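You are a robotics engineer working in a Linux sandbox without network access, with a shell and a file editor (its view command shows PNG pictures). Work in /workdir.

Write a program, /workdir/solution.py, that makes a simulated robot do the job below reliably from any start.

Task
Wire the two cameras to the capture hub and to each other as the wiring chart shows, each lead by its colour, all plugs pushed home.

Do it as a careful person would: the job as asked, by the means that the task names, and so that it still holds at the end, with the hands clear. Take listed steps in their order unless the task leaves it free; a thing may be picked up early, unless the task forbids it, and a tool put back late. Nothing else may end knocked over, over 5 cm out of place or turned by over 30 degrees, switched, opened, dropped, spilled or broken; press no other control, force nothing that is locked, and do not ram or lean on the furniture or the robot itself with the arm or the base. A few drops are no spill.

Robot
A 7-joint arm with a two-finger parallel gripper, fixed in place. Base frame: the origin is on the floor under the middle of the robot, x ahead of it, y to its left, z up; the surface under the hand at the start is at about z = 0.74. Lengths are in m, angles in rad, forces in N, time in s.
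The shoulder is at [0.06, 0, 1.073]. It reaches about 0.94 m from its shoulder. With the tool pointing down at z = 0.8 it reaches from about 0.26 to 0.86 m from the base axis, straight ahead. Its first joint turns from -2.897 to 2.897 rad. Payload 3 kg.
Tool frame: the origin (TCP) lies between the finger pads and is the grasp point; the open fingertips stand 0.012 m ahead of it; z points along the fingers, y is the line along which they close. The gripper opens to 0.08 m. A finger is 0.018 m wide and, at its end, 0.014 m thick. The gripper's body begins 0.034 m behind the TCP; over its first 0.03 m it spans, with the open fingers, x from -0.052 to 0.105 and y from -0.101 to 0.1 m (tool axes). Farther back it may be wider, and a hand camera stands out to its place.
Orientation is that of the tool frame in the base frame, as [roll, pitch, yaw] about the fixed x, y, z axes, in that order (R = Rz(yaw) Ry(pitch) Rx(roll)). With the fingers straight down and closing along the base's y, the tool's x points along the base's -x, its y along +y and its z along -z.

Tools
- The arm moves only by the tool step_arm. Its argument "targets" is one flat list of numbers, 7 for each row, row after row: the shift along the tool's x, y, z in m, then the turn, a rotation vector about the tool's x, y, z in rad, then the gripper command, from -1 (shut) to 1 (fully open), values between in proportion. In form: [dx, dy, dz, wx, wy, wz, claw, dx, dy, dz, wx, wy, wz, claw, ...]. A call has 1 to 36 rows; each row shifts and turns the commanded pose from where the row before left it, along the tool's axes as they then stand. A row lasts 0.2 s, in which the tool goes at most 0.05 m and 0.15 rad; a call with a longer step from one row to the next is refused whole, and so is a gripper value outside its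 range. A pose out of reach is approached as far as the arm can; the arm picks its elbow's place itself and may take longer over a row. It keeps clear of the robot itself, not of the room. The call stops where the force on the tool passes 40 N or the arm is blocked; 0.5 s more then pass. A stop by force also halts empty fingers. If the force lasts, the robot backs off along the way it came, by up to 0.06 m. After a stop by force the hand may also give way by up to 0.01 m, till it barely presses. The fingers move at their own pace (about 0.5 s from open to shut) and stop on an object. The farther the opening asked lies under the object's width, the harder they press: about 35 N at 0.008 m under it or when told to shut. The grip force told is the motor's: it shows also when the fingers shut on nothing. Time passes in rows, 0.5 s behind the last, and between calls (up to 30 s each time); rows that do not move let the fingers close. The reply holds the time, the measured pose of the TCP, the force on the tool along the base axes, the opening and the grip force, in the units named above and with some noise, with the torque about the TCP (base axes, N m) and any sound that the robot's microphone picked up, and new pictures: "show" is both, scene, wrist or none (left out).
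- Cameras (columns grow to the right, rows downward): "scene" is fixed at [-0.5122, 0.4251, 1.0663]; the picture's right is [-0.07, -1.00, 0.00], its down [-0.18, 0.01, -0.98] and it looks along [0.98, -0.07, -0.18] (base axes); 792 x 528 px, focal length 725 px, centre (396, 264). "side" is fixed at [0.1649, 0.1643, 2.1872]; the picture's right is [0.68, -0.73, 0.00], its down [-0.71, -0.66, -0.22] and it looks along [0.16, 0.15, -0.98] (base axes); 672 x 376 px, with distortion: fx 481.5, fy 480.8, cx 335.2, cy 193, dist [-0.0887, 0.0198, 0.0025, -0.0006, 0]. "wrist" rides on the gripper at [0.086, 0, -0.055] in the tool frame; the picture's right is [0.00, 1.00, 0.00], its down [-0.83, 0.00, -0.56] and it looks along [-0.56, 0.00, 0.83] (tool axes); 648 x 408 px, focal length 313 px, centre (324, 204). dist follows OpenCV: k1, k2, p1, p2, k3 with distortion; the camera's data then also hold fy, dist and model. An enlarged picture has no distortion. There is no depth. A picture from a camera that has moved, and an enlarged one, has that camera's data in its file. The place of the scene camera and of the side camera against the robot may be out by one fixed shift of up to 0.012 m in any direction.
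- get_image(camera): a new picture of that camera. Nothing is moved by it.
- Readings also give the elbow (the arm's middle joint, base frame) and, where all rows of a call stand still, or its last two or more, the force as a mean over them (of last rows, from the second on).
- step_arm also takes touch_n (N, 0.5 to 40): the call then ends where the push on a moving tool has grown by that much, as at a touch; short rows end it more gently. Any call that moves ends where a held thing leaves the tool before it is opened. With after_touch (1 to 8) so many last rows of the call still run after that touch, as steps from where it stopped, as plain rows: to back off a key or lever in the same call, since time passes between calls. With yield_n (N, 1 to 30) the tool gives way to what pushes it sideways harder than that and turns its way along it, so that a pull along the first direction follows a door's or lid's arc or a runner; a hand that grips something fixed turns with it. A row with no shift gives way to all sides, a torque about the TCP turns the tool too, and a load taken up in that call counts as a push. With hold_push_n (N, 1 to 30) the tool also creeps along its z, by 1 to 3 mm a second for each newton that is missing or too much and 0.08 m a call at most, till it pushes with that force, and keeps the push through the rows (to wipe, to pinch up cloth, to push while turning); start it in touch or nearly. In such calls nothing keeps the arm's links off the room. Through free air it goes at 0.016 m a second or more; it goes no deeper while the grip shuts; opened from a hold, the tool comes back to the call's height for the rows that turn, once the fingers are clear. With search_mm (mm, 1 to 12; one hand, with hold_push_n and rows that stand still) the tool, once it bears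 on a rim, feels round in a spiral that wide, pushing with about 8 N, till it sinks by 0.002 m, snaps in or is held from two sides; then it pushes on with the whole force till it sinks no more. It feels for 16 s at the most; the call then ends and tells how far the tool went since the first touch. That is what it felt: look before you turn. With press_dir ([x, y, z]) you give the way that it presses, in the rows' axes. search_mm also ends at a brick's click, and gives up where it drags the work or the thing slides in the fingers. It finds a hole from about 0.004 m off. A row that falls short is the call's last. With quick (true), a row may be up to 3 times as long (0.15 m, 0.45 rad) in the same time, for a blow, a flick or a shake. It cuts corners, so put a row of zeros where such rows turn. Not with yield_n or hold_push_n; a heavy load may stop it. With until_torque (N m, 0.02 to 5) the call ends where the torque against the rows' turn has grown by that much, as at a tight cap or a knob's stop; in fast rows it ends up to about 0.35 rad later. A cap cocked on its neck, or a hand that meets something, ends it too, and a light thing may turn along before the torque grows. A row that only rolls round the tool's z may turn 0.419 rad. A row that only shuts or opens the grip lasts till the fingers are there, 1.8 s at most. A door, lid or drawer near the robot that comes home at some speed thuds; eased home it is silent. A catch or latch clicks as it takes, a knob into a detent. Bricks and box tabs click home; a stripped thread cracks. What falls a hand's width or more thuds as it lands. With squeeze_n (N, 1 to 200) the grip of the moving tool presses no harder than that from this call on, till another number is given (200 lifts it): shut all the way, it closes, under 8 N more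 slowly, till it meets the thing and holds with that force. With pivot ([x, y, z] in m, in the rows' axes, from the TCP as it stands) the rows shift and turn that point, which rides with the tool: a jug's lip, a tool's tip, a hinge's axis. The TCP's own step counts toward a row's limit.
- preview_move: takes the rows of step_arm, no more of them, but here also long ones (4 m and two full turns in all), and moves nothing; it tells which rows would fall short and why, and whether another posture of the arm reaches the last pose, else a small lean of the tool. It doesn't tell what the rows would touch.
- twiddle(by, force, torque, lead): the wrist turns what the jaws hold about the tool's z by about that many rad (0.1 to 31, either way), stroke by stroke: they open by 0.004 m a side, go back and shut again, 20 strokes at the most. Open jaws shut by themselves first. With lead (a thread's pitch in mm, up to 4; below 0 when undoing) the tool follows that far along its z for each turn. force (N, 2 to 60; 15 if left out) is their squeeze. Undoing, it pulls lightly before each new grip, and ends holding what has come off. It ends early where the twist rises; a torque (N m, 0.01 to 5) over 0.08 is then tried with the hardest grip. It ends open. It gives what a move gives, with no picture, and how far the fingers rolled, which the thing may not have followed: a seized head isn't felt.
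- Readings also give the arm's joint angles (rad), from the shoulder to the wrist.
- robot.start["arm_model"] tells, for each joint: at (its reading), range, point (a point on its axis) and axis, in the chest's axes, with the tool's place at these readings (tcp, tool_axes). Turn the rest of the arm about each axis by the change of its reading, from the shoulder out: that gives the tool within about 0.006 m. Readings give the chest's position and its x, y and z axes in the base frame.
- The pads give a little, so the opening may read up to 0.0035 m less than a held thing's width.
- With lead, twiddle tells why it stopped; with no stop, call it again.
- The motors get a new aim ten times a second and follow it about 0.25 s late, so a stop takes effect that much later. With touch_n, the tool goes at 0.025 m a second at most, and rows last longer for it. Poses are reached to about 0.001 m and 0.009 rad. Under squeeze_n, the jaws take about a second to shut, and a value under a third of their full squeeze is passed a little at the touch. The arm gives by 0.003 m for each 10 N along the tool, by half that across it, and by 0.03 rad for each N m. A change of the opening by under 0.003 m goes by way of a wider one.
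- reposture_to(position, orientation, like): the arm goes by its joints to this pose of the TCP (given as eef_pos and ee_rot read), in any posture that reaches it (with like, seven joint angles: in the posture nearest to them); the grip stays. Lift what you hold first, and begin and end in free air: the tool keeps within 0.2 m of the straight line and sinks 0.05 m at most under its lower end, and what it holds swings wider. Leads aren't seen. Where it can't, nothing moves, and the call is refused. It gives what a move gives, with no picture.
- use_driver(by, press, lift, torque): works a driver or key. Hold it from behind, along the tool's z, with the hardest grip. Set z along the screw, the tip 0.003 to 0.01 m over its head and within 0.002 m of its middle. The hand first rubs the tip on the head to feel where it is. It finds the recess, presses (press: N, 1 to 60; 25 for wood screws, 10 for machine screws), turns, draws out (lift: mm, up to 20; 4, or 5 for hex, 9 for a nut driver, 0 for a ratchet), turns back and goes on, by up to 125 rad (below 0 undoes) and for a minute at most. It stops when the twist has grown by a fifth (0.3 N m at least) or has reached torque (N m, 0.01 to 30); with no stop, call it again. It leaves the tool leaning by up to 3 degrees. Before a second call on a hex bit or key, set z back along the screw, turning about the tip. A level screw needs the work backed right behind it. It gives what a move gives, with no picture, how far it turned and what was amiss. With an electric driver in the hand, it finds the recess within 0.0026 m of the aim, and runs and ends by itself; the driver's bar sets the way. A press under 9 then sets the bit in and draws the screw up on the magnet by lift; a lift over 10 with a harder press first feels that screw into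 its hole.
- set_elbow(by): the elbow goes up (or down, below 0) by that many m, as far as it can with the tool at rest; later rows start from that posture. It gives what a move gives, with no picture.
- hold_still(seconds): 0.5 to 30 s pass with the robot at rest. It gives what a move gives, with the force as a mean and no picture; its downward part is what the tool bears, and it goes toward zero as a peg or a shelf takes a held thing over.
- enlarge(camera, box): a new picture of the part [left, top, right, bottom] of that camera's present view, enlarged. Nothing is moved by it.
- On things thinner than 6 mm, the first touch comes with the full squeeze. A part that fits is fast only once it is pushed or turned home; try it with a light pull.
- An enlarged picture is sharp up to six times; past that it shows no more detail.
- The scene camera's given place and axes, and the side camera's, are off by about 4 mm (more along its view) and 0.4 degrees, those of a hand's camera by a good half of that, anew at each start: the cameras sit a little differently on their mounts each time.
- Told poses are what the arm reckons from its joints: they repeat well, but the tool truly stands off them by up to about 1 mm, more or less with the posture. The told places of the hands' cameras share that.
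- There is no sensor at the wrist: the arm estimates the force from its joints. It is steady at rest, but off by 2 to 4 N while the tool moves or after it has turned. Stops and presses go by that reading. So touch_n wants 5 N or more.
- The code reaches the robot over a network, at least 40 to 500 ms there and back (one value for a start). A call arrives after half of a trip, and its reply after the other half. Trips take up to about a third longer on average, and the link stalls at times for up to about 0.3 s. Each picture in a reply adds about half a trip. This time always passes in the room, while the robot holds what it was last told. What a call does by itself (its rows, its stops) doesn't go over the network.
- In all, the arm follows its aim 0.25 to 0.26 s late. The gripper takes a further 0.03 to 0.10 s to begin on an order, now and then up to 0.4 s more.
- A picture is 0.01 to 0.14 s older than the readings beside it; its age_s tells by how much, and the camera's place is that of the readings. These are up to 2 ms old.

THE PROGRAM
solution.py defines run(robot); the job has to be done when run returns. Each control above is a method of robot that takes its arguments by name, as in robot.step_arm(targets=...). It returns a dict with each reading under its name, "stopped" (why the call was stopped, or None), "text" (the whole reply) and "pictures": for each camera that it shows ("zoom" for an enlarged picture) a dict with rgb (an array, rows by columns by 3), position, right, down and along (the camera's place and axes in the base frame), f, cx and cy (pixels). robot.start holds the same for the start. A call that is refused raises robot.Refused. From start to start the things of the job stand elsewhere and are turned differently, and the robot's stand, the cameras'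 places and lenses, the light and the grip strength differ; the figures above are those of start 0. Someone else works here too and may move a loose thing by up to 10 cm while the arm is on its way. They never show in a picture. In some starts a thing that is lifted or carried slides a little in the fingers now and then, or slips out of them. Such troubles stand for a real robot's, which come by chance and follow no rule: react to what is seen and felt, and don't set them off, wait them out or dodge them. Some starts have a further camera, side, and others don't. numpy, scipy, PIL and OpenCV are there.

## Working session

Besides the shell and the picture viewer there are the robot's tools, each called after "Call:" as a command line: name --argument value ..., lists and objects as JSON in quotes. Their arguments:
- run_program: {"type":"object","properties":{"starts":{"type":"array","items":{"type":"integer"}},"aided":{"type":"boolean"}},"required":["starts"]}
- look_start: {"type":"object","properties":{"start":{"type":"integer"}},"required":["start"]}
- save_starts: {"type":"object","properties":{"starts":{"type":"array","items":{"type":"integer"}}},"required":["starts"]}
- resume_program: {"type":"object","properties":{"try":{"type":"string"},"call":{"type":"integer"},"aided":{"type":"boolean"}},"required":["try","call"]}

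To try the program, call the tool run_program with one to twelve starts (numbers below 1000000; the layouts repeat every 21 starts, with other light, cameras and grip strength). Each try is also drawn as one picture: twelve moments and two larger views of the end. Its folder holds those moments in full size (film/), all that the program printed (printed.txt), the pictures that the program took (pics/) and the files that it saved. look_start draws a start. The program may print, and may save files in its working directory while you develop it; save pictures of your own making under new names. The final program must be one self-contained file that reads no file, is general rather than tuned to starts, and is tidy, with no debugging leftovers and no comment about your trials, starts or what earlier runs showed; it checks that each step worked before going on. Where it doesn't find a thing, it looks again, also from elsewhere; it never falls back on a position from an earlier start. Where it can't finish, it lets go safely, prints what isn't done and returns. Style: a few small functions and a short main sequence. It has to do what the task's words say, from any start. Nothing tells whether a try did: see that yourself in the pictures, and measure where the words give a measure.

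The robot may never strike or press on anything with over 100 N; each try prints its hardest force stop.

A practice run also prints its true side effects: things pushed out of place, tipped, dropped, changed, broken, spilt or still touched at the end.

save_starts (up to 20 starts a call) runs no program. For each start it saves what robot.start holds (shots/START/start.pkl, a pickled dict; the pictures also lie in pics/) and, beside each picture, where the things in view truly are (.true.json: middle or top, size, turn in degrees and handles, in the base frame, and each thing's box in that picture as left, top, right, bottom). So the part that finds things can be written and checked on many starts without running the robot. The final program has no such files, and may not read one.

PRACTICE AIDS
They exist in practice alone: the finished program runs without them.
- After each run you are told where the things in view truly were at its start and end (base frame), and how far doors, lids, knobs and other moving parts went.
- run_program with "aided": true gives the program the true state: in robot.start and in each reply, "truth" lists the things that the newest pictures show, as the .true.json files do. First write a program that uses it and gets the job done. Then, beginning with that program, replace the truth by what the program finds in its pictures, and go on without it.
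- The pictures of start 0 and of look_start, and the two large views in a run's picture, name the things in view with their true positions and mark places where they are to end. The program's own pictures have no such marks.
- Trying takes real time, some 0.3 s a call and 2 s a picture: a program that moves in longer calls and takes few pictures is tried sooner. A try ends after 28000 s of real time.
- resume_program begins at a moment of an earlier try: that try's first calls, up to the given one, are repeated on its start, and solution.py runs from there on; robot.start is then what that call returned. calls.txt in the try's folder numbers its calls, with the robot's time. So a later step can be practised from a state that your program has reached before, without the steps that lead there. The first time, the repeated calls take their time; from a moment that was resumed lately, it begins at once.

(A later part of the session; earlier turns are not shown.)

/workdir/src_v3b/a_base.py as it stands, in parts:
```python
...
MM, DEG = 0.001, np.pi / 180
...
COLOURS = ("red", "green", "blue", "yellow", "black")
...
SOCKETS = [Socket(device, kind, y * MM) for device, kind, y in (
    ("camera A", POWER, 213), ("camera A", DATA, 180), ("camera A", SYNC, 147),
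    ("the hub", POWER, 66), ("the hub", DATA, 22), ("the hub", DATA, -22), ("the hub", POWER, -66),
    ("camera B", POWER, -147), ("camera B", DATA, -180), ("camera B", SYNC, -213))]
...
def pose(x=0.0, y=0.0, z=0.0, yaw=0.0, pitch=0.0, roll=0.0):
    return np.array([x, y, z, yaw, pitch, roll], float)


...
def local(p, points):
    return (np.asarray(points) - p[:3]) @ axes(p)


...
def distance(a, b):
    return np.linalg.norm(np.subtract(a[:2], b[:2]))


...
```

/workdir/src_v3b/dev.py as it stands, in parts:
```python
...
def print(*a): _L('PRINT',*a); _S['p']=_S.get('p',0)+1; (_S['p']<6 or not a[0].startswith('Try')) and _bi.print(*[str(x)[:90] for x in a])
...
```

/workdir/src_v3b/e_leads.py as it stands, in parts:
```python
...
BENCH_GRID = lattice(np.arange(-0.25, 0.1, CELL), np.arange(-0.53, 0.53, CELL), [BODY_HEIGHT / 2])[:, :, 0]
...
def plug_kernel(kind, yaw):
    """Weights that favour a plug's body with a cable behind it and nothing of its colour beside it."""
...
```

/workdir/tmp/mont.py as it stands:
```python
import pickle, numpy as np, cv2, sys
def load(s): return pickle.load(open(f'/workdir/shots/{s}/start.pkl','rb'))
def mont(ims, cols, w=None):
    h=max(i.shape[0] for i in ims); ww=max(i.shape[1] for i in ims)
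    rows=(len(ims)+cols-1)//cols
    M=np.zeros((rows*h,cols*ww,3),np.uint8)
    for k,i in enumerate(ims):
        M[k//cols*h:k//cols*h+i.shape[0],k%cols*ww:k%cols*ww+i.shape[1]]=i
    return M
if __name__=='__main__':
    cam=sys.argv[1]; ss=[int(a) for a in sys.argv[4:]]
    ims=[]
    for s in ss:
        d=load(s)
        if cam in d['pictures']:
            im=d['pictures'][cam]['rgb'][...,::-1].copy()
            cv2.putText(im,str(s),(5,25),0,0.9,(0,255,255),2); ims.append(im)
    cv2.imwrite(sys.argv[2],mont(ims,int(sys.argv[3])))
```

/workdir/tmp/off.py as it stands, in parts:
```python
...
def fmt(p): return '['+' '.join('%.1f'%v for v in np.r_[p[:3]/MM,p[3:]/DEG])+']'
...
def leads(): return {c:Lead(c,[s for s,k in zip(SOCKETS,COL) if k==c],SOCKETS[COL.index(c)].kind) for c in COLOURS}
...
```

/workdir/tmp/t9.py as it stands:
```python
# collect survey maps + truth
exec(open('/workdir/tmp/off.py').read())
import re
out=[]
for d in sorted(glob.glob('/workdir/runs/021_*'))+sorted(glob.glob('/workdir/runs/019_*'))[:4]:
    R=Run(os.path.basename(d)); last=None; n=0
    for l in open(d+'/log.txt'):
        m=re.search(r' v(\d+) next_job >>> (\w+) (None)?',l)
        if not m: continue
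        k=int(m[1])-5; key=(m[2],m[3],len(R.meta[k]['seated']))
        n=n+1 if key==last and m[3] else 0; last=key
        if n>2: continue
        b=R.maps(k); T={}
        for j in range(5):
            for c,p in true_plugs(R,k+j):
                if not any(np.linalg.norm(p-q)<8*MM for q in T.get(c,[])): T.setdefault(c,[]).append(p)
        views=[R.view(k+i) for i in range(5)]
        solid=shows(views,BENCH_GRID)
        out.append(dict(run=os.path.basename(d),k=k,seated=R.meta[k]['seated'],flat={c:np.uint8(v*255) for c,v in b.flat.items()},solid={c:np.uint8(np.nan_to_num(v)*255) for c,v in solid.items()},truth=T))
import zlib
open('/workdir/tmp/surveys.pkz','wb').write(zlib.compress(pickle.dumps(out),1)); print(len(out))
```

```bash
cd /workdir && cat > tmp/t10.py <<'E'
exec(open('/workdir/tmp/off.py').read())
import zlib
D=pickle.loads(zlib.decompress(open('/workdir/tmp/surveys.pkz','rb').read())); LE=leads()
yaws=np.arange(-180,180,12)*DEG
K={c:[plug_kernel(LE[c].kind,y) for y in yaws] for c in COLOURS}
rows=[]
for d in D:
    flat={c:np.float32(v)/255 for c,v in d['flat'].items()}
    for c,lead in LE.items():
        n=sum(SOCKETS.index(s) not in d['seated'] for s in lead.sockets)
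        T=[p for p in d['truth'].get(c,[]) if p[2]<35*MM]
        if not n or (n==2 and d['k']%3): continue
        own=flat[c]; oth=np.minimum(sum(v for k,v in flat.items() if k!=c),1-own)
        A=np.array([cv2.filter2D(own,-1,k) for k in K[c]]); B=np.array([cv2.filter2D(oth,-1,k) for k in K[c]])
        Bp=np.array([cv2.filter2D(oth,-1,np.maximum(k,0)) for k in K[c]])
        for name,S in (('own',A),('mix',A+np.minimum(Bp*0.7,0.3)),('mix2',A+np.clip(B*0.8,0,0.35))):
            S=S.copy(); got=[]
            for _ in range(n+1):
                t,r,q=np.unravel_index(S.argmax(),S.shape); p=pose(*BENCH_GRID[r,q],yaws[t]); e=min([distance(p,x) for x in T]+[1])
                rows.append((name,d['run'],d['k'],c,len(got)<n,e<10*MM,S.max(),A[t,r,q],p,e,len(T)>=n)); got.append(p)
                S[:,(np.abs(local(p,BENCH_GRID)[...,:2])<[34*MM,12*MM]).all(2)]=0
pickle.dump(rows,open('/workdir/tmp/rows.pkl','wb'))
for name in ('own','mix','mix2'):
    R=[r for r in rows if r[0]==name]
    tp=np.array([r[6] for r in R if r[5] and r[4]]); fp=np.array([r[6] for r in R if not r[5] and r[9]>22*MM and r[10]])
    print(name,'true',len(tp),np.sort(tp)[:14],'\n   false',len(fp),np.sort(fp)[::-1][[0,1,2,3,5,10,20,50]])
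    for r in R:
        if r[4] and (not r[5] and r[10] or r[7]<0.71): print('    ',r[1][9:],r[2],r[3],'%.2f %.2f'%r[6:8],fmt(r[8][:4]),'err %.0f'%(r[9]/MM))
E
time python tmp/t10.py
```

```text
own true 606 [0.56 0.56 0.57 0.57 0.58 0.58 0.59 0.59 0.59 0.61 0.62 0.64 0.64 0.65] 
   false 390 [0.72 0.69 0.68 0.67 0.66 0.65 0.63 0.6 ]
     106 204 black 0.57 0.57 [-92.0 -186.0 6.0 -36.0] err 10
     106 215 black 0.57 0.57 [-96.0 -180.0 6.0 -36.0] err 4
     106 226 black 0.59 0.59 [-96.0 -182.0 6.0 -36.0] err 5
     109 187 black 0.43 0.43 [-168.0 -116.0 6.0 132.0] err 82
     109 201 black 0.51 0.51 [-168.0 -70.0 6.0 0.0] err 84
     109 210 black 0.69 0.69 [-94.0 -162.0 6.0 -36.0] err 3
     113 100 green 0.56 0.56 [-106.0 -182.0 6.0 -36.0] err 4
     113 111 green 0.62 0.62 [-110.0 -184.0 6.0 -48.0] err 1
     113 122 green 0.58 0.58 [-108.0 -182.0 6.0 -36.0] err 3
     113 210 green 0.61 0.61 [-110.0 -184.0 6.0 -48.0] err 1
     113 221 green 0.65 0.65 [-110.0 -184.0 6.0 -48.0] err 1
     113 230 green 0.59 0.59 [-110.0 -184.0 6.0 -48.0] err 1
     113 238 green 0.57 0.57 [-108.0 -182.0 6.0 -36.0] err 3
     113 249 green 0.65 0.65 [-110.0 -184.0 6.0 -48.0] err 1
     113 257 green 0.58 0.58 [-110.0 -184.0 6.0 -48.0] err 1
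     113 266 green 0.64 0.64 [-110.0 -184.0 6.0 -48.0] err 1
     113 277 green 0.65 0.65 [-110.0 -184.0 6.0 -48.0] err 1
     113 286 green 0.64 0.64 [-110.0 -184.0 6.0 -48.0] err 1
     113 295 green 0.65 0.65 [-110.0 -184.0 6.0 -48.0] err 1
     113 304 green 0.66 0.66 [-110.0 -184.0 6.0 -48.0] err 1
     113 315 green 0.59 0.59 [-110.0 -184.0 6.0 -48.0] err 1
     113 326 green 0.56 0.56 [-108.0 -184.0 6.0 -48.0] err 1
     117 15 green 0.68 0.68 [-190.0 -72.0 6.0 12.0] err 3
     117 196 red 0.88 0.88 [-18.0 200.0 6.0 12.0] err 12
     117 196 blue 0.38 0.38 [-148.0 148.0 6.0 84.0] err 129
     117 207 red 0.86 0.86 [-20.0 202.0 6.0 12.0] err 10
     117 207 blue 0.37 0.37 [-148.0 150.0 6.0 84.0] err 129
     117 218 red 0.87 0.87 [-18.0 202.0 6.0 12.0] err 12
     117 218 blue 0.38 0.38 [-148.0 148.0 6.0 84.0] err 129
     117 284 red 0.87 0.87 [-20.0 202.0 6.0 12.0] err 10
     117 284 blue 0.38 0.38 [-148.0 148.0 6.0 84.0] err 129
     117 336 red 0.40 0.40 [-98.0 20.0 6.0 -144.0] err 187
     117 347 red 0.30 0.30 [-98.0 16.0 6.0 -144.0] err 187
     117 358 red 0.46 0.46 [-92.0 28.0 6.0 -144.0] err 192
     117 402 red 0.38 0.38 [-94.0 22.0 6.0 -144.0] err 191
     117 411 red 0.42 0.42 [-250.0 100.0 6.0 -180.0] err 30
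     117 422 red 0.45 0.45 [-250.0 100.0 6.0 -180.0] err 30
     117 433 red 0.42 0.42 [-246.0 100.0 6.0 -168.0] err 33
     117 524 red 0.53 0.53 [-242.0 108.0 6.0 0.0] err 38
     117 535 red 0.53 0.53 [-236.0 108.0 6.0 0.0] err 44
     117 544 red 0.45 0.45 [-240.0 106.0 6.0 0.0] err 37
     117 555 red 0.41 0.41 [-232.0 108.0 6.0 0.0] err 45
     117 566 red 0.47 0.47 [-236.0 106.0 6.0 0.0] err 41
mix true 614 [0.55 0.57 0.57 0.61 0.69 0.75 0.77 0.77 0.79 0.8  0.8  0.81 0.81 0.81] 
   false 381 [0.78 0.75 0.75 0.73 0.71 0.69 0.66 0.62]
     106 204 black 0.80 0.53 [-100.0 -180.0 6.0 -36.0] err 1
     106 215 black 0.80 0.51 [-98.0 -182.0 6.0 -48.0] err 3
     106 226 black 0.81 0.58 [-98.0 -180.0 6.0 -36.0] err 2
     109 187 black 0.69 0.41 [-104.0 -174.0 6.0 -48.0] err 4
     109 201 black 0.75 0.45 [-86.0 -174.0 6.0 -24.0] err 2
     109 210 black 0.86 0.68 [-92.0 -164.0 6.0 -36.0] err 1
     113 100 green 0.77 0.56 [-106.0 -182.0 6.0 -36.0] err 4
     113 111 green 0.83 0.61 [-108.0 -184.0 6.0 -48.0] err 1
     113 122 green 0.81 0.57 [-108.0 -184.0 6.0 -48.0] err 1
     113 210 green 0.81 0.61 [-110.0 -184.0 6.0 -48.0] err 1
     113 221 green 0.82 0.61 [-108.0 -184.0 6.0 -48.0] err 1
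     113 230 green 0.81 0.59 [-108.0 -184.0 6.0 -48.0] err 1
     113 238 green 0.79 0.56 [-106.0 -182.0 6.0 -36.0] err 4
     113 249 green 0.83 0.65 [-110.0 -184.0 6.0 -48.0] err 1
     113 257 green 0.81 0.58 [-108.0 -184.0 6.0 -48.0] err 1
     113 266 green 0.82 0.64 [-110.0 -184.0 6.0 -48.0] err 1
     113 277 green 0.84 0.63 [-108.0 -184.0 6.0 -48.0] err 1
     113 286 green 0.84 0.63 [-108.0 -180.0 6.0 -36.0] err 4
     113 295 green 0.83 0.62 [-108.0 -184.0 6.0 -48.0] err 1
     113 304 green 0.84 0.66 [-110.0 -184.0 6.0 -48.0] err 1
     113 315 green 0.82 0.59 [-108.0 -184.0 6.0 -48.0] err 1
     113 326 green 0.77 0.56 [-108.0 -184.0 6.0 -48.0] err 1
     117 15 green 0.83 0.68 [-190.0 -72.0 6.0 12.0] err 3
     117 196 red 0.91 0.88 [-18.0 200.0 6.0 12.0] err 12
     117 196 blue 0.61 0.32 [-30.0 204.0 6.0 -156.0] err 2
     117 207 blue 0.55 0.25 [-28.0 206.0 6.0 24.0] err 4
     117 218 red 0.92 0.87 [-20.0 202.0 6.0 12.0] err 10
     117 218 blue 0.57 0.27 [-28.0 206.0 6.0 24.0] err 4
     117 284 red 0.92 0.87 [-20.0 202.0 6.0 12.0] err 10
     117 284 blue 0.57 0.27 [-28.0 206.0 6.0 24.0] err 4
     117 336 red 0.45 0.39 [-100.0 18.0 6.0 -144.0] err 185
     117 347 red 0.39 0.09 [-108.0 4.0 6.0 84.0] err 178
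     117 358 red 0.51 0.45 [-104.0 20.0 6.0 -144.0] err 181
     117 402 red 0.44 0.36 [-106.0 14.0 6.0 -144.0] err 179
     117 411 red 0.42 0.42 [-250.0 100.0 6.0 -180.0] err 30
     117 422 red 0.45 0.45 [-250.0 100.0 6.0 -180.0] err 30
     117 433 red 0.45 0.36 [-110.0 34.0 6.0 -168.0] err 174
     117 524 red 0.53 0.53 [-242.0 108.0 6.0 0.0] err 38
     117 535 red 0.53 0.53 [-236.0 108.0 6.0 0.0] err 44
     117 544 red 0.45 0.45 [-240.0 106.0 6.0 0.0] err 37
     117 555 red 0.41 0.41 [-232.0 108.0 6.0 0.0] err 45
     117 566 red 0.49 0.42 [-62.0 46.0 6.0 24.0] err 223
mix2 true 613 [0.6  0.61 0.61 0.65 0.69 0.76 0.77 0.77 0.78 0.78 0.78 0.78 0.78 0.78] 
   false 381 [0.73 0.72 0.72 0.7  0.69 0.68 0.65 0.61]
     106 204 black 0.78 0.48 [-100.0 -182.0 6.0 -48.0] err 3
     106 215 black 0.79 0.49 [-100.0 -180.0 6.0 -48.0] err 1
     106 226 black 0.80 0.48 [-100.0 -182.0 6.0 -48.0] err 3
     109 187 black 0.69 0.34 [-106.0 -176.0 6.0 -48.0] err 5
     109 201 black 0.77 0.45 [-86.0 -174.0 6.0 -24.0] err 2
     109 210 black 0.78 0.68 [-92.0 -164.0 6.0 -36.0] err 1
     113 100 green 0.78 0.44 [-110.0 -180.0 6.0 144.0] err 4
     113 111 green 0.79 0.60 [-108.0 -180.0 6.0 -36.0] err 4
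     113 122 green 0.79 0.47 [-110.0 -180.0 6.0 144.0] err 4
     113 210 green 0.79 0.57 [-108.0 -180.0 6.0 -36.0] err 4
     113 221 green 0.78 0.59 [-108.0 -180.0 6.0 -36.0] err 4
     113 230 green 0.78 0.46 [-110.0 -180.0 6.0 144.0] err 4
     113 238 green 0.78 0.44 [-110.0 -180.0 6.0 144.0] err 4
     113 249 green 0.77 0.65 [-110.0 -184.0 6.0 -48.0] err 1
     113 257 green 0.76 0.56 [-108.0 -182.0 6.0 -36.0] err 3
     113 266 green 0.78 0.57 [-110.0 -178.0 6.0 -36.0] err 6
     113 277 green 0.78 0.58 [-108.0 -180.0 6.0 -36.0] err 4
     113 286 green 0.81 0.63 [-108.0 -180.0 6.0 -36.0] err 4
     113 295 green 0.79 0.61 [-108.0 -180.0 6.0 -36.0] err 4
     113 304 green 0.79 0.60 [-108.0 -180.0 6.0 -36.0] err 4
     113 315 green 0.78 0.44 [-112.0 -178.0 6.0 144.0] err 7
     113 326 green 0.78 0.44 [-110.0 -180.0 6.0 144.0] err 4
     117 15 green 0.81 0.68 [-190.0 -72.0 6.0 12.0] err 3
     117 196 red 0.88 0.88 [-18.0 200.0 6.0 12.0] err 12
     117 196 blue 0.65 0.30 [-28.0 204.0 6.0 24.0] err 3
     117 207 red 0.86 0.86 [-20.0 202.0 6.0 12.0] err 10
     117 207 blue 0.60 0.25 [-28.0 206.0 6.0 24.0] err 4
     117 218 red 0.87 0.87 [-18.0 202.0 6.0 12.0] err 12
     117 218 blue 0.61 0.26 [-26.0 206.0 6.0 24.0] err 6
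     117 284 red 0.87 0.87 [-20.0 202.0 6.0 12.0] err 10
     117 284 blue 0.61 0.26 [-26.0 206.0 6.0 24.0] err 6
     117 336 red 0.44 0.09 [-110.0 4.0 6.0 -84.0] err 176
     117 347 red 0.42 0.07 [-112.0 4.0 6.0 96.0] err 174
     117 358 red 0.46 0.46 [-92.0 28.0 6.0 -144.0] err 192
     117 402 red 0.44 0.09 [-112.0 14.0 6.0 -84.0] err 173
     117 411 red 0.44 0.09 [-112.0 22.0 6.0 -84.0] err 176
     117 422 red 0.45 0.45 [-250.0 100.0 6.0 -180.0] err 30
     117 433 red 0.43 0.08 [-114.0 26.0 6.0 -84.0] err 173
     117 524 red 0.54 0.20 [-136.0 70.0 6.0 -72.0] err 146
     117 535 red 0.53 0.53 [-236.0 108.0 6.0 0.0] err 44
     117 544 red 0.45 0.45 [-240.0 106.0 6.0 0.0] err 37
     117 555 red 0.41 0.41 [-232.0 108.0 6.0 0.0] err 45
     117 566 red 0.47 0.47 [-236.0 106.0 6.0 0.0] err 41
real	3m6.111s
user	3m5.164s
sys	0m0.904s
```

```bash
cd /workdir && cat build.sh && wc -l src/*.py
```

```text
#!/bin/bash
# ./build.sh [dev] [extra.py]
cd /workdir
cat src/[a-z]_*.py > solution.py
if [ "$1" = dev ]; then cat src/dev.py >> solution.py; fi
if [ -n "$2" ]; then cat "$2" >> solution.py; fi
python -m py_compile solution.py && wc -l solution.py
  172 src/a_base.py
  162 src/b_view.py
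  102 src/c_arm.py
  104 src/d_rig.py
   81 src/dev.py
  125 src/e_leads.py
  164 src/f_plan.py
  210 src/g_work.py
 1120 total
```

```bash
cd /workdir && cat src/a_base.py src/b_view.py src/c_arm.py
```

```text
"""Wires the two cameras and the capture hub as the wiring chart shows.

A pose is [x, y, z, yaw, pitch, roll] in the rig's frame: the origin lies on the bench
under the middle of the hub's face, x points into the devices, y left, z up.
A plug's own frame sits in the middle of its body, x toward the tip. The hand's own frame
sits at the TCP, x away from the wrist camera, z from the fingertips toward the wrist.
"""
from collections import namedtuple
from dataclasses import dataclass, field
from functools import cached_property
from itertools import combinations, islice, product

import cv2
import numpy as np
from scipy import ndimage
from scipy.spatial.transform import Rotation

MM, DEG = 0.001, np.pi / 180
BENCH_Z = 0.74
COLOURS = ("red", "green", "blue", "yellow", "black")

# The plugs, the devices (boxes from their low to their high corner) and the sockets from left to right.
Kind = namedtuple("Kind", "name width tip hole cable")
POWER = Kind("power", 13 * MM, 9 * MM, (3.5 * MM, 3.5 * MM), 0.29)
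DATA = Kind("data", 18 * MM, 9 * MM, (6.8 * MM, 3.0 * MM), 0.29)
SYNC = Kind("sync", 13 * MM, 14 * MM, (2.4 * MM, 2.4 * MM), 0.5)
BODY_LENGTH, BODY_HEIGHT, RELIEF_LENGTH = 30 * MM, 12 * MM, 10 * MM
TO_TAIL = BODY_LENGTH / 2 + RELIEF_LENGTH
DEVICES = np.array([[[0, 130, 36], [120, 230, 74]], [[0, -94, 0], [107, 94, 74]],
                    [[0, -230, 36], [120, -130, 74]]]) * MM
CHART_ZONE = np.array([[[85 + 0.4 * z, -310, z], [400, 310, z + 50]] for z in range(0, 300, 50)]) * MM
Socket = namedtuple("Socket", "device kind y")
SOCKETS = [Socket(device, kind, y * MM) for device, kind, y in (
    ("camera A", POWER, 213), ("camera A", DATA, 180), ("camera A", SYNC, 147),
    ("the hub", POWER, 66), ("the hub", DATA, 22), ("the hub", DATA, -22), ("the hub", POWER, -66),
    ("camera B", POWER, -147), ("camera B", DATA, -180), ("camera B", SYNC, -213))]
SOCKET_Z = 50 * MM

# The robot.
SHOULDER = np.array([0.06, 0, 1.073])
TOOL_AXES = np.diag([-1.0, 1.0, -1.0])
WIDE_OPEN, FINGER_WIDTH, FINGER_THICKNESS, FINGERTIP = 80 * MM, 18 * MM, 14 * MM, 12 * MM
PAD_GIVE, TRAVEL_Z, CARRY_Z = 0.8 * MM, 112 * MM, 70 * MM


class Trouble(Exception):
    """A step did not work out."""


@dataclass(eq=False)
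class Lead:
    """A lead, its sockets from left to right, and how the work on it has gone."""
    colour: str
    sockets: list
    kind: Kind
    turns: int = 0  # jobs in all
    shifts: int = 0  # since a plug last went in
    setbacks: int = 0  # in a row
    cleared: list = field(default_factory=list)  # the sockets whose plugs were taken out of its way


# ---------------------------------------------------------------- geometry

def pose(x=0.0, y=0.0, z=0.0, yaw=0.0, pitch=0.0, roll=0.0):
    return np.array([x, y, z, yaw, pitch, roll], float)


def axes(p):
    (cy, cp, cr), (sy, sp, sr) = np.cos(p[3:]), np.sin(p[3:])
    return np.array([[cy * cp, cy * sp * sr - sy * cr, cy * sp * cr + sy * sr],
                     [sy * cp, sy * sp * sr + cy * cr, sy * sp * cr - cy * sr],
                     [-sp, cp * sr, cp * cr]])


def as_pose(position, R):
    return pose(*position, np.arctan2(R[1, 0], R[0, 0]), -np.arcsin(np.clip(R[2, 0], -1, 1)),
                np.arctan2(R[2, 1], R[2, 2]))


def place(p, points):
    """Points given in the frame p, in the frame that p is given in."""
    return np.asarray(points) @ axes(p).T + p[:3]


def local(p, points):
    return (np.asarray(points) - p[:3]) @ axes(p)


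def compose(a, b):
    return as_pose(place(a, b[:3]), axes(a) @ axes(b))


def invert(p):
    return as_pose(local(p, np.zeros(3)), axes(p).T)


def level(p, z=0.0):
    return pose(p[0], p[1], z, p[3])


def raised(p, z):
    return pose(p[0], p[1], z, *p[3:])


def distance(a, b):
    return np.linalg.norm(np.subtract(a[:2], b[:2]))


def wrap(angle, period=2 * np.pi):
    return (angle + period / 2) % period - period / 2


def lattice(*lines):
    return np.stack(np.meshgrid(*lines, indexing="ij"), -1)


def block(low, high, step=np.inf):
    """Points filling a box at most step apart; its corners alone without a step."""
    counts = np.maximum(np.ceil(np.abs(np.subtract(high, low)) / step), np.not_equal(low, high)).astype(int) + 1
    return lattice(*map(np.linspace, low, high, counts)).reshape(-1, 3)


def ring(x, radius):
    angles = np.linspace(0, 2 * np.pi, 20, endpoint=False)
    return np.stack([np.full(20, x), radius * np.cos(angles), radius * np.sin(angles)], 1)


def both_sides(points, opening):
    return [(points + [0, opening / 2, 0]) * [1, side, 1] for side in (1, -1)]


def plug_shape(kind, roll=0.0):
    """The convex parts of a plug: its rounded body and its strain relief."""
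    radius = 1.8 * MM
    half = np.array([BODY_LENGTH, kind.width, BODY_HEIGHT]) / 2
    ball = block([-1] * 3, [1] * 3, 0.5)
    ball = ball[np.abs(ball).max(1) == 1]
    ball *= radius / np.linalg.norm(ball, axis=1, keepdims=True)
    body = np.vstack([c + ball[(ball * c >= 0).all(1)] for c in block(radius - half, half - radius)])
    return [place(pose(roll=roll), body), np.vstack([ring(-half[0], 4 * MM), ring(-TO_TAIL, 2.7 * MM)])]


def tail(plug):
    return compose(plug, pose(-TO_TAIL))


def hole_shape(socket):
    w, h = socket.kind.hole
    return (block([0, -w, -h], [0, w, h]) if socket.kind is DATA else ring(0, w)) + [0, socket.y, SOCKET_Z]


def home(socket):
    """The pose of a plug that is pushed home."""
    return pose(-BODY_LENGTH / 2, socket.y, SOCKET_Z)


def pad_shape(opening):
    back, top = block([-8.75, -0.2, -8.6], [-8.75, 9.4, 6]), block([-8.75, 0.3, 6], [8.75, 7.9, 6.3])
    return both_sides(back * MM, opening) + both_sides(top * MM, opening)


def finger_shape(opening, step=np.inf):
    tip = block([-9, 0, -12], [9, 14, 7], step / MM)
    root = block([-10, 8, 7], [10, 15, 35], step / MM)
    root[:, 1] += np.minimum(root[:, 2] - 7, 18) * np.where(root[:, 1] > 11, 0.7, 0.25)
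    return both_sides(tip * MM, opening) + both_sides(root * MM, opening)


HAND_UNDERSIDE = MM * np.vstack([block([-22, -101, 35], [22, 101, 35], 9), block([-30, -35, 35], [30, 35, 35], 15),
                                 block([30, -14, 47], [54, 14, 47], 12), block([-98, -13, 53], [-30, 13, 53], 13),
                                 block([-114, -13, 75], [-114, 13, 75])])
FINGER = np.vstack(finger_shape(0, 8 * MM))


# ---------------------------------------------------------------- pictures

class View:
    """A picture of the wrist camera, placed in the rig's frame."""

    def __init__(self, picture, arm):
        self.rgb = picture["rgb"].astype(np.float32) / np.float32(arm.white)
        self.grey = self.rgb.mean(2)
        self.hand, self.opening, self.obstacles = arm.hand, arm.opening, arm.obstacles()
        self.eye = local(arm.frame, picture["position"]) + axes(self.hand) @ arm.mount_error
        self.axes = axes(arm.frame).T @ np.array([picture[k] for k in ("right", "down", "along")]).T
        self.f, self.centre = picture["f"], np.array([picture["cx"], picture["cy"]]) - 0.5

    def project(self, points):
        """Pixels and depths of points."""
        p = (np.asarray(points) - self.eye) @ self.axes
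        depth = np.maximum(p[..., 2], 1e-3)
        return self.centre + self.f * p[..., :2] / depth[..., None], depth

    def sample(self, image, pixels):
        """The image's values at these pixels; NaN outside of it."""
        return ndimage.map_coordinates(image, np.moveaxis(pixels[..., ::-1], -1, 0), order=1, cval=np.nan)

    def at(self, image, points):
        return self.sample(image, self.project(points)[0])

    def covered_by(self, parts, margin):
        mask = np.zeros(self.grey.shape, np.uint8)
        for part in parts:
            pixels, depth = self.project(part)
            if depth.min() > 5 * MM:
                cv2.fillConvexPoly(mask, cv2.convexHull(np.round(pixels).astype(np.int32)), 1)
        return cv2.dilate(mask, np.ones((2 * margin + 1,) * 2, np.uint8)) > 0

    def closed(self, image, size):
        """The image with its dips filled that are narrower than size on the bench."""
        return cv2.morphologyEx(image, cv2.MORPH_CLOSE, np.ones((int(size * self.f / self.eye[2]) | 1,) * 2, np.uint8))

    def contrast(self, colour):
        """An image that is high on things of this colour and drops at their edges."""
        r, g, b = np.moveaxis(self.rgb, 2, 0)
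        if colour == "black":
            return -0.6 * self.rgb.max(2)
        return {"red": r - np.maximum(g, b), "green": g - np.maximum(r, b),
                "blue": b - np.maximum(r, g), "yellow": np.minimum(r, g) - b}[colour]

    @cached_property
    def tints(self):
        """Per pixel and colour, from 0 to 1, how surely that colour shows; NaN where a lead would be hidden."""
        value = self.rgb.max(2)
        shares = np.dstack([self.contrast(c) / (value + 12) for c in COLOURS[:-1]])
        strongest = shares.max(2, keepdims=True)
        ground = self.closed(cv2.blur(self.rgb.min(2), (3, 3)), 34 * MM)
        darkness = value / (ground + 1)
        # A black plug's top may gleam, but its rim stays dark.
        black = ramp(darkness, 0.64, 0.46) * ramp(strongest[..., 0], 0.2, 0.1)
        black = np.maximum(black, self.closed(black, 14 * MM) * ramp(darkness, 0.85, 0.75) * (strongest[..., 0] < 0.1))
        whole_rig = block(DEVICES.min((0, 1)), DEVICES.max((0, 1)))
        black[(ground < 0.45 * np.percentile(value, 80)) | self.covered_by([whole_rig], 2)] = np.nan
        tints = np.dstack([ramp(shares, 0.13, 0.33) * (shares == strongest), black])
        tints[self.covered_by([place(self.hand, p) for p in finger_shape(self.opening)], 4)] = np.nan
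        tints[self.covered_by([block(*box) for box in self.obstacles], 2)] = np.nan
        tints[[0, -1]] = tints[:, [0, -1]] = np.nan
        return tints

    def tints_at(self, points):
        pixels = np.clip(self.project(points)[0] + 0.5, 0, np.subtract(self.grey.shape[::-1], 1)).astype(int)
        return self.tints[pixels[..., 1], pixels[..., 0]]


def ramp(values, zero_at, one_at):
    return np.clip((values - zero_at) / (one_at - zero_at), 0, 1)


def by_colour(stack):
    return dict(zip(COLOURS, np.moveaxis(stack, -1, 0)))


def shows(views, points):
    """For each colour, from 0 to 1, how surely a lead is at these points: two views see it, none sees bare bench."""
    seen = np.array([view.tints_at(points) for view in views])
    not_bare = np.fmin.reduce(np.maximum(seen, np.fmax.reduce(seen, -1, keepdims=True)))
    return by_colour(np.fmin(np.sort(np.nan_to_num(seen), 0)[-2], not_bare))


def silhouette(view, parts, at):
    """Points on the outline of convex parts as the view sees them, and the outline's normals."""
    hulls = []
    for part in parts:
        pixels = view.project(place(at, part))[0]
        order = cv2.convexHull(pixels.astype(np.float32), returnPoints=False)[:, 0]
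        sides = np.roll(pixels[order], -1, 0) - pixels[order]
        lengths = np.linalg.norm(sides, axis=1) + 1e-9
        hulls.append((part[order], pixels[order], sides[:, ::-1] * [1, -1] / lengths[:, None], lengths))
    found = []
    for corners, _, normals, lengths in hulls:
        ends = np.cumsum(lengths)
        along = (np.arange(60) + 0.5) / 60 * ends[-1]
        k = np.searchsorted(ends, along)
        share = ((ends[k] - along) / lengths[k])[:, None]
        points = share * corners[k] + (1 - share) * np.roll(corners, -1, 0)[k]
        pixels = view.project(place(at, points))[0]
        keep = ~np.any([(((pixels[:, None] - c) * n).sum(2) < -0.3).all(1) for _, c, n, _ in hulls], 0)
        found.append((points[keep], normals[k][keep]))
    return [np.vstack(column) for column in zip(*found)]


def find_edges(view, image, points, normals, reach):
    """For each point, the pixel within reach along its normal where the image drops most, and by how much."""
    pixels, depth = view.project(points)
    scale = view.f / np.median(depth)
    span = max(reach * scale, 2.0)
    steps = np.arange(-span - 1, span + 1.01, 0.5)
    profile = view.sample(image, pixels[:, None] + steps[:, None] * normals[:, None])
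    drop = np.nan_to_num(profile[:, :-4] - profile[:, 4:])
    best = np.argmax(drop * (1 - 0.5 * (steps[2:-2] / span) ** 2), 1)
    weights = np.maximum(drop, 1e-6) ** 2 * (np.abs(np.arange(drop.shape[1]) - best[:, None]) <= 2)
    offset = (weights * steps[2:-2]).sum(1) / weights.sum(1)
    shown = np.isfinite(profile[:, len(steps) // 2])
    return pixels + offset[:, None] * normals, np.where(shown, drop[np.arange(len(best)), best], np.nan), scale


def fit(parts, views, colour, guess, slack, reach, start=pose()):
    """Fits the outline of convex parts to edges in the views.

    slack tells how far the pose is expected to lie from guess, in guess's own axes; the search
    begins start away from it. Returns the pose and the share of the outline that lies on an edge.
    """
    images = [cv2.GaussianBlur(v.contrast(colour) / (np.median(v.grey[::4, ::4]) + 20), (0, 0), 1.0) for v in views]

    def misses(change):
        at = compose(guess, change)
        return np.concatenate([((v.project(place(at, p))[0] - e) * n).sum(1) / s for v, p, n, e, _, s in matches])

    change = start
    for span in np.geomspace(reach, 0.6 * MM, 6):
        matches, at = [], compose(guess, change)
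        for view, image in zip(views, images):
            points, normals = silhouette(view, parts, at)
            matches.append((view, points, normals, *find_edges(view, image, place(at, points), normals, span)))
        strength = np.concatenate([m[4] for m in matches])
        weight = np.clip(np.nan_to_num(strength) / 0.04, 0, 1)
        for _ in range(2):
            error = misses(change)
            slope = np.stack([(misses(change + 1e-5 * e) - error) / 1e-5 for e in np.eye(6)], 1)
            trust = weight / (1 + (3 * error / span) ** 2) / (1.2 * MM) ** 2
            change = change - np.linalg.solve(slope.T * trust @ slope + np.diag(slack ** -2.0),
                                              slope.T * trust @ error + change / slack ** 2)
    on_edge = (weight > 0.5) & (np.abs(misses(change)) < 0.4 * MM)
    return compose(guess, change), on_edge.sum() / max(np.isfinite(strength).sum(), 50)


def best_fit(parts, views, colour, guess, slack, reach, starts, enough):
    """The best of fits begun at several starts; the first that is good enough ends the search."""
    fits = []
    for start in starts:
        fits.append(fit(parts, views, colour, guess, slack, reach, start))
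        if fits[-1][1] > enough:
            break
    return max(fits, key=lambda found: found[1])


# ---------------------------------------------------------------- the arm

class Arm:
    """Moves the hand and takes pictures, all in the rig's frame."""

    def __init__(self, robot):
        self.robot, self.reply, self.claw = robot, robot.start, 1.0
        self.frame, self.mount_error, self.white = pose(z=BENCH_Z), np.zeros(3), np.ones(3)
        self.seated, self.heard = {}, ""

    @property
    def hand(self):
        tool = Rotation.from_euler("xyz", self.reply["ee_rot"]).as_matrix()
        return compose(invert(self.frame), as_pose(self.reply["eef_pos"], tool @ TOOL_AXES))

    @property
    def opening(self):
        return self.reply["width"]

    def empty(self, sockets):
        return [socket for socket in sockets if socket not in self.seated]

    def obstacles(self):
        """The boxes round the devices and the seated plugs."""
        plugs = [[[-BODY_LENGTH - RELIEF_LENGTH, s.y - s.kind.width / 2, SOCKET_Z - BODY_HEIGHT / 2],
                  [0, s.y + s.kind.width / 2, SOCKET_Z + BODY_HEIGHT / 2]] for s in self.seated]
        return np.array([*DEVICES, *plugs])

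    def stretch(self, hand):
        """How far the arm has to stretch for this pose: under 0 with ease, over 1 not at all."""
        up = axes(hand)[:, 2]
        wrist = hand[:3] + 0.207 * up - local(self.frame, SHOULDER)
        bearing = np.arctan2(wrist[1], wrist[0])
        if not -112 * DEG < hand[3] - bearing < 190 * DEG or abs(hand[3]) > 155 * DEG:
            return np.inf
        outward = wrist - up * (wrist @ up)
        return (np.linalg.norm(wrist - 0.088 * outward / np.linalg.norm(outward)) - 0.67) / 0.033

    def fits(self, hand, opening, margin=4 * MM):
        """Whether the hand can come down to this pose without touching the rig or the chart."""
        if self.stretch(hand) > 1:
            return False
        points = place(hand, np.vstack([HAND_UNDERSIDE, FINGER + np.sign(FINGER + 1e-9) * [0, opening / 2, 0]]))
        boxes = np.vstack([self.obstacles(), CHART_ZONE])[:, :, None]
        inside = (points[:, :2] > boxes[:, 0, :, :2] - margin).all(2) & (points < boxes[:, 1] + margin).all(2)
        return not inside.any()

    def within_reach(self, hand):
        """The pose, drawn toward the shoulder till the open hand can go there."""
        inward = pose(*local(self.frame, SHOULDER)[:2] - hand[:2])
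        nearer = (hand + share * inward for share in np.arange(0, 0.5, 0.01))
        return next((p for p in nearer if self.fits(p, WIDE_OPEN)), hand)

    def step(self, rows, **options):
        """Runs rows of shifts and turns along the hand's own axes; tells why they were stopped, if so."""
        targets = [float(v) for row in rows for v in (*TOOL_AXES @ row[:3], *TOOL_AXES @ row[3:], self.claw)]
        self.reply = self.robot.step_arm(targets=targets, **options)
        self.heard += "".join(line for line in self.reply["text"].splitlines() if line.startswith("heard"))
        return self.reply["stopped"]

    def rows(self, goals, pace):
        path = [self.hand]
        for goal in goals:
            change = goal - path[-1]
            count = int(max(np.linalg.norm(change[:3]) / 0.045, np.abs(change[3:]).sum() / 0.14) / pace) + 1
            path += [*np.linspace(path[-1], goal, count + 1)[1:], goal]
        return [np.r_[local(a, b[:3]), Rotation.from_matrix(axes(a).T @ axes(b)).as_rotvec()]
                for a, b in zip(path, path[1:])]

    def move(self, *goals, pace=1.0):
        rows = self.rows(goals, pace)
        for first in range(0, len(rows), 36):
            if self.step(rows[first:first + 36]):
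                raise Trouble(f"the hand was stopped ({self.reply['stopped']})")

    def feel(self, goal):
        """Moves slowly to goal or to a touch on the way; tells how far from goal it ended."""
        self.step(self.rows([goal], 0.07)[:36], touch_n=12)
        return np.linalg.norm(goal[:3] - self.hand[:3])

    def travel(self, goal, *further):
        """Goes to goal above everything on the bench, and on from there."""
        over = [raised(p, TRAVEL_Z) for p in (self.hand, goal) if p[2] < TRAVEL_Z - 3 * MM]
        self.move(*over, goal, *further)

    def aim_jaws(self, opening):
        """Sets the opening that the jaws take on during the next move."""
        self.claw = float(np.clip(2 * opening / WIDE_OPEN - 1, -1, 1))

    def jaws(self, opening):
        self.aim_jaws(opening)
        self.step(np.zeros((4, 6)))

    def look(self, box=None):
        reply = self.robot.enlarge(camera="wrist", box=box) if box else self.robot.get_image(camera="wrist")
        return View(reply["pictures"]["zoom" if box else "wrist"], self)

    def look_from(self, hand, box=None):
        self.travel(hand)
        return self.look(box)
```

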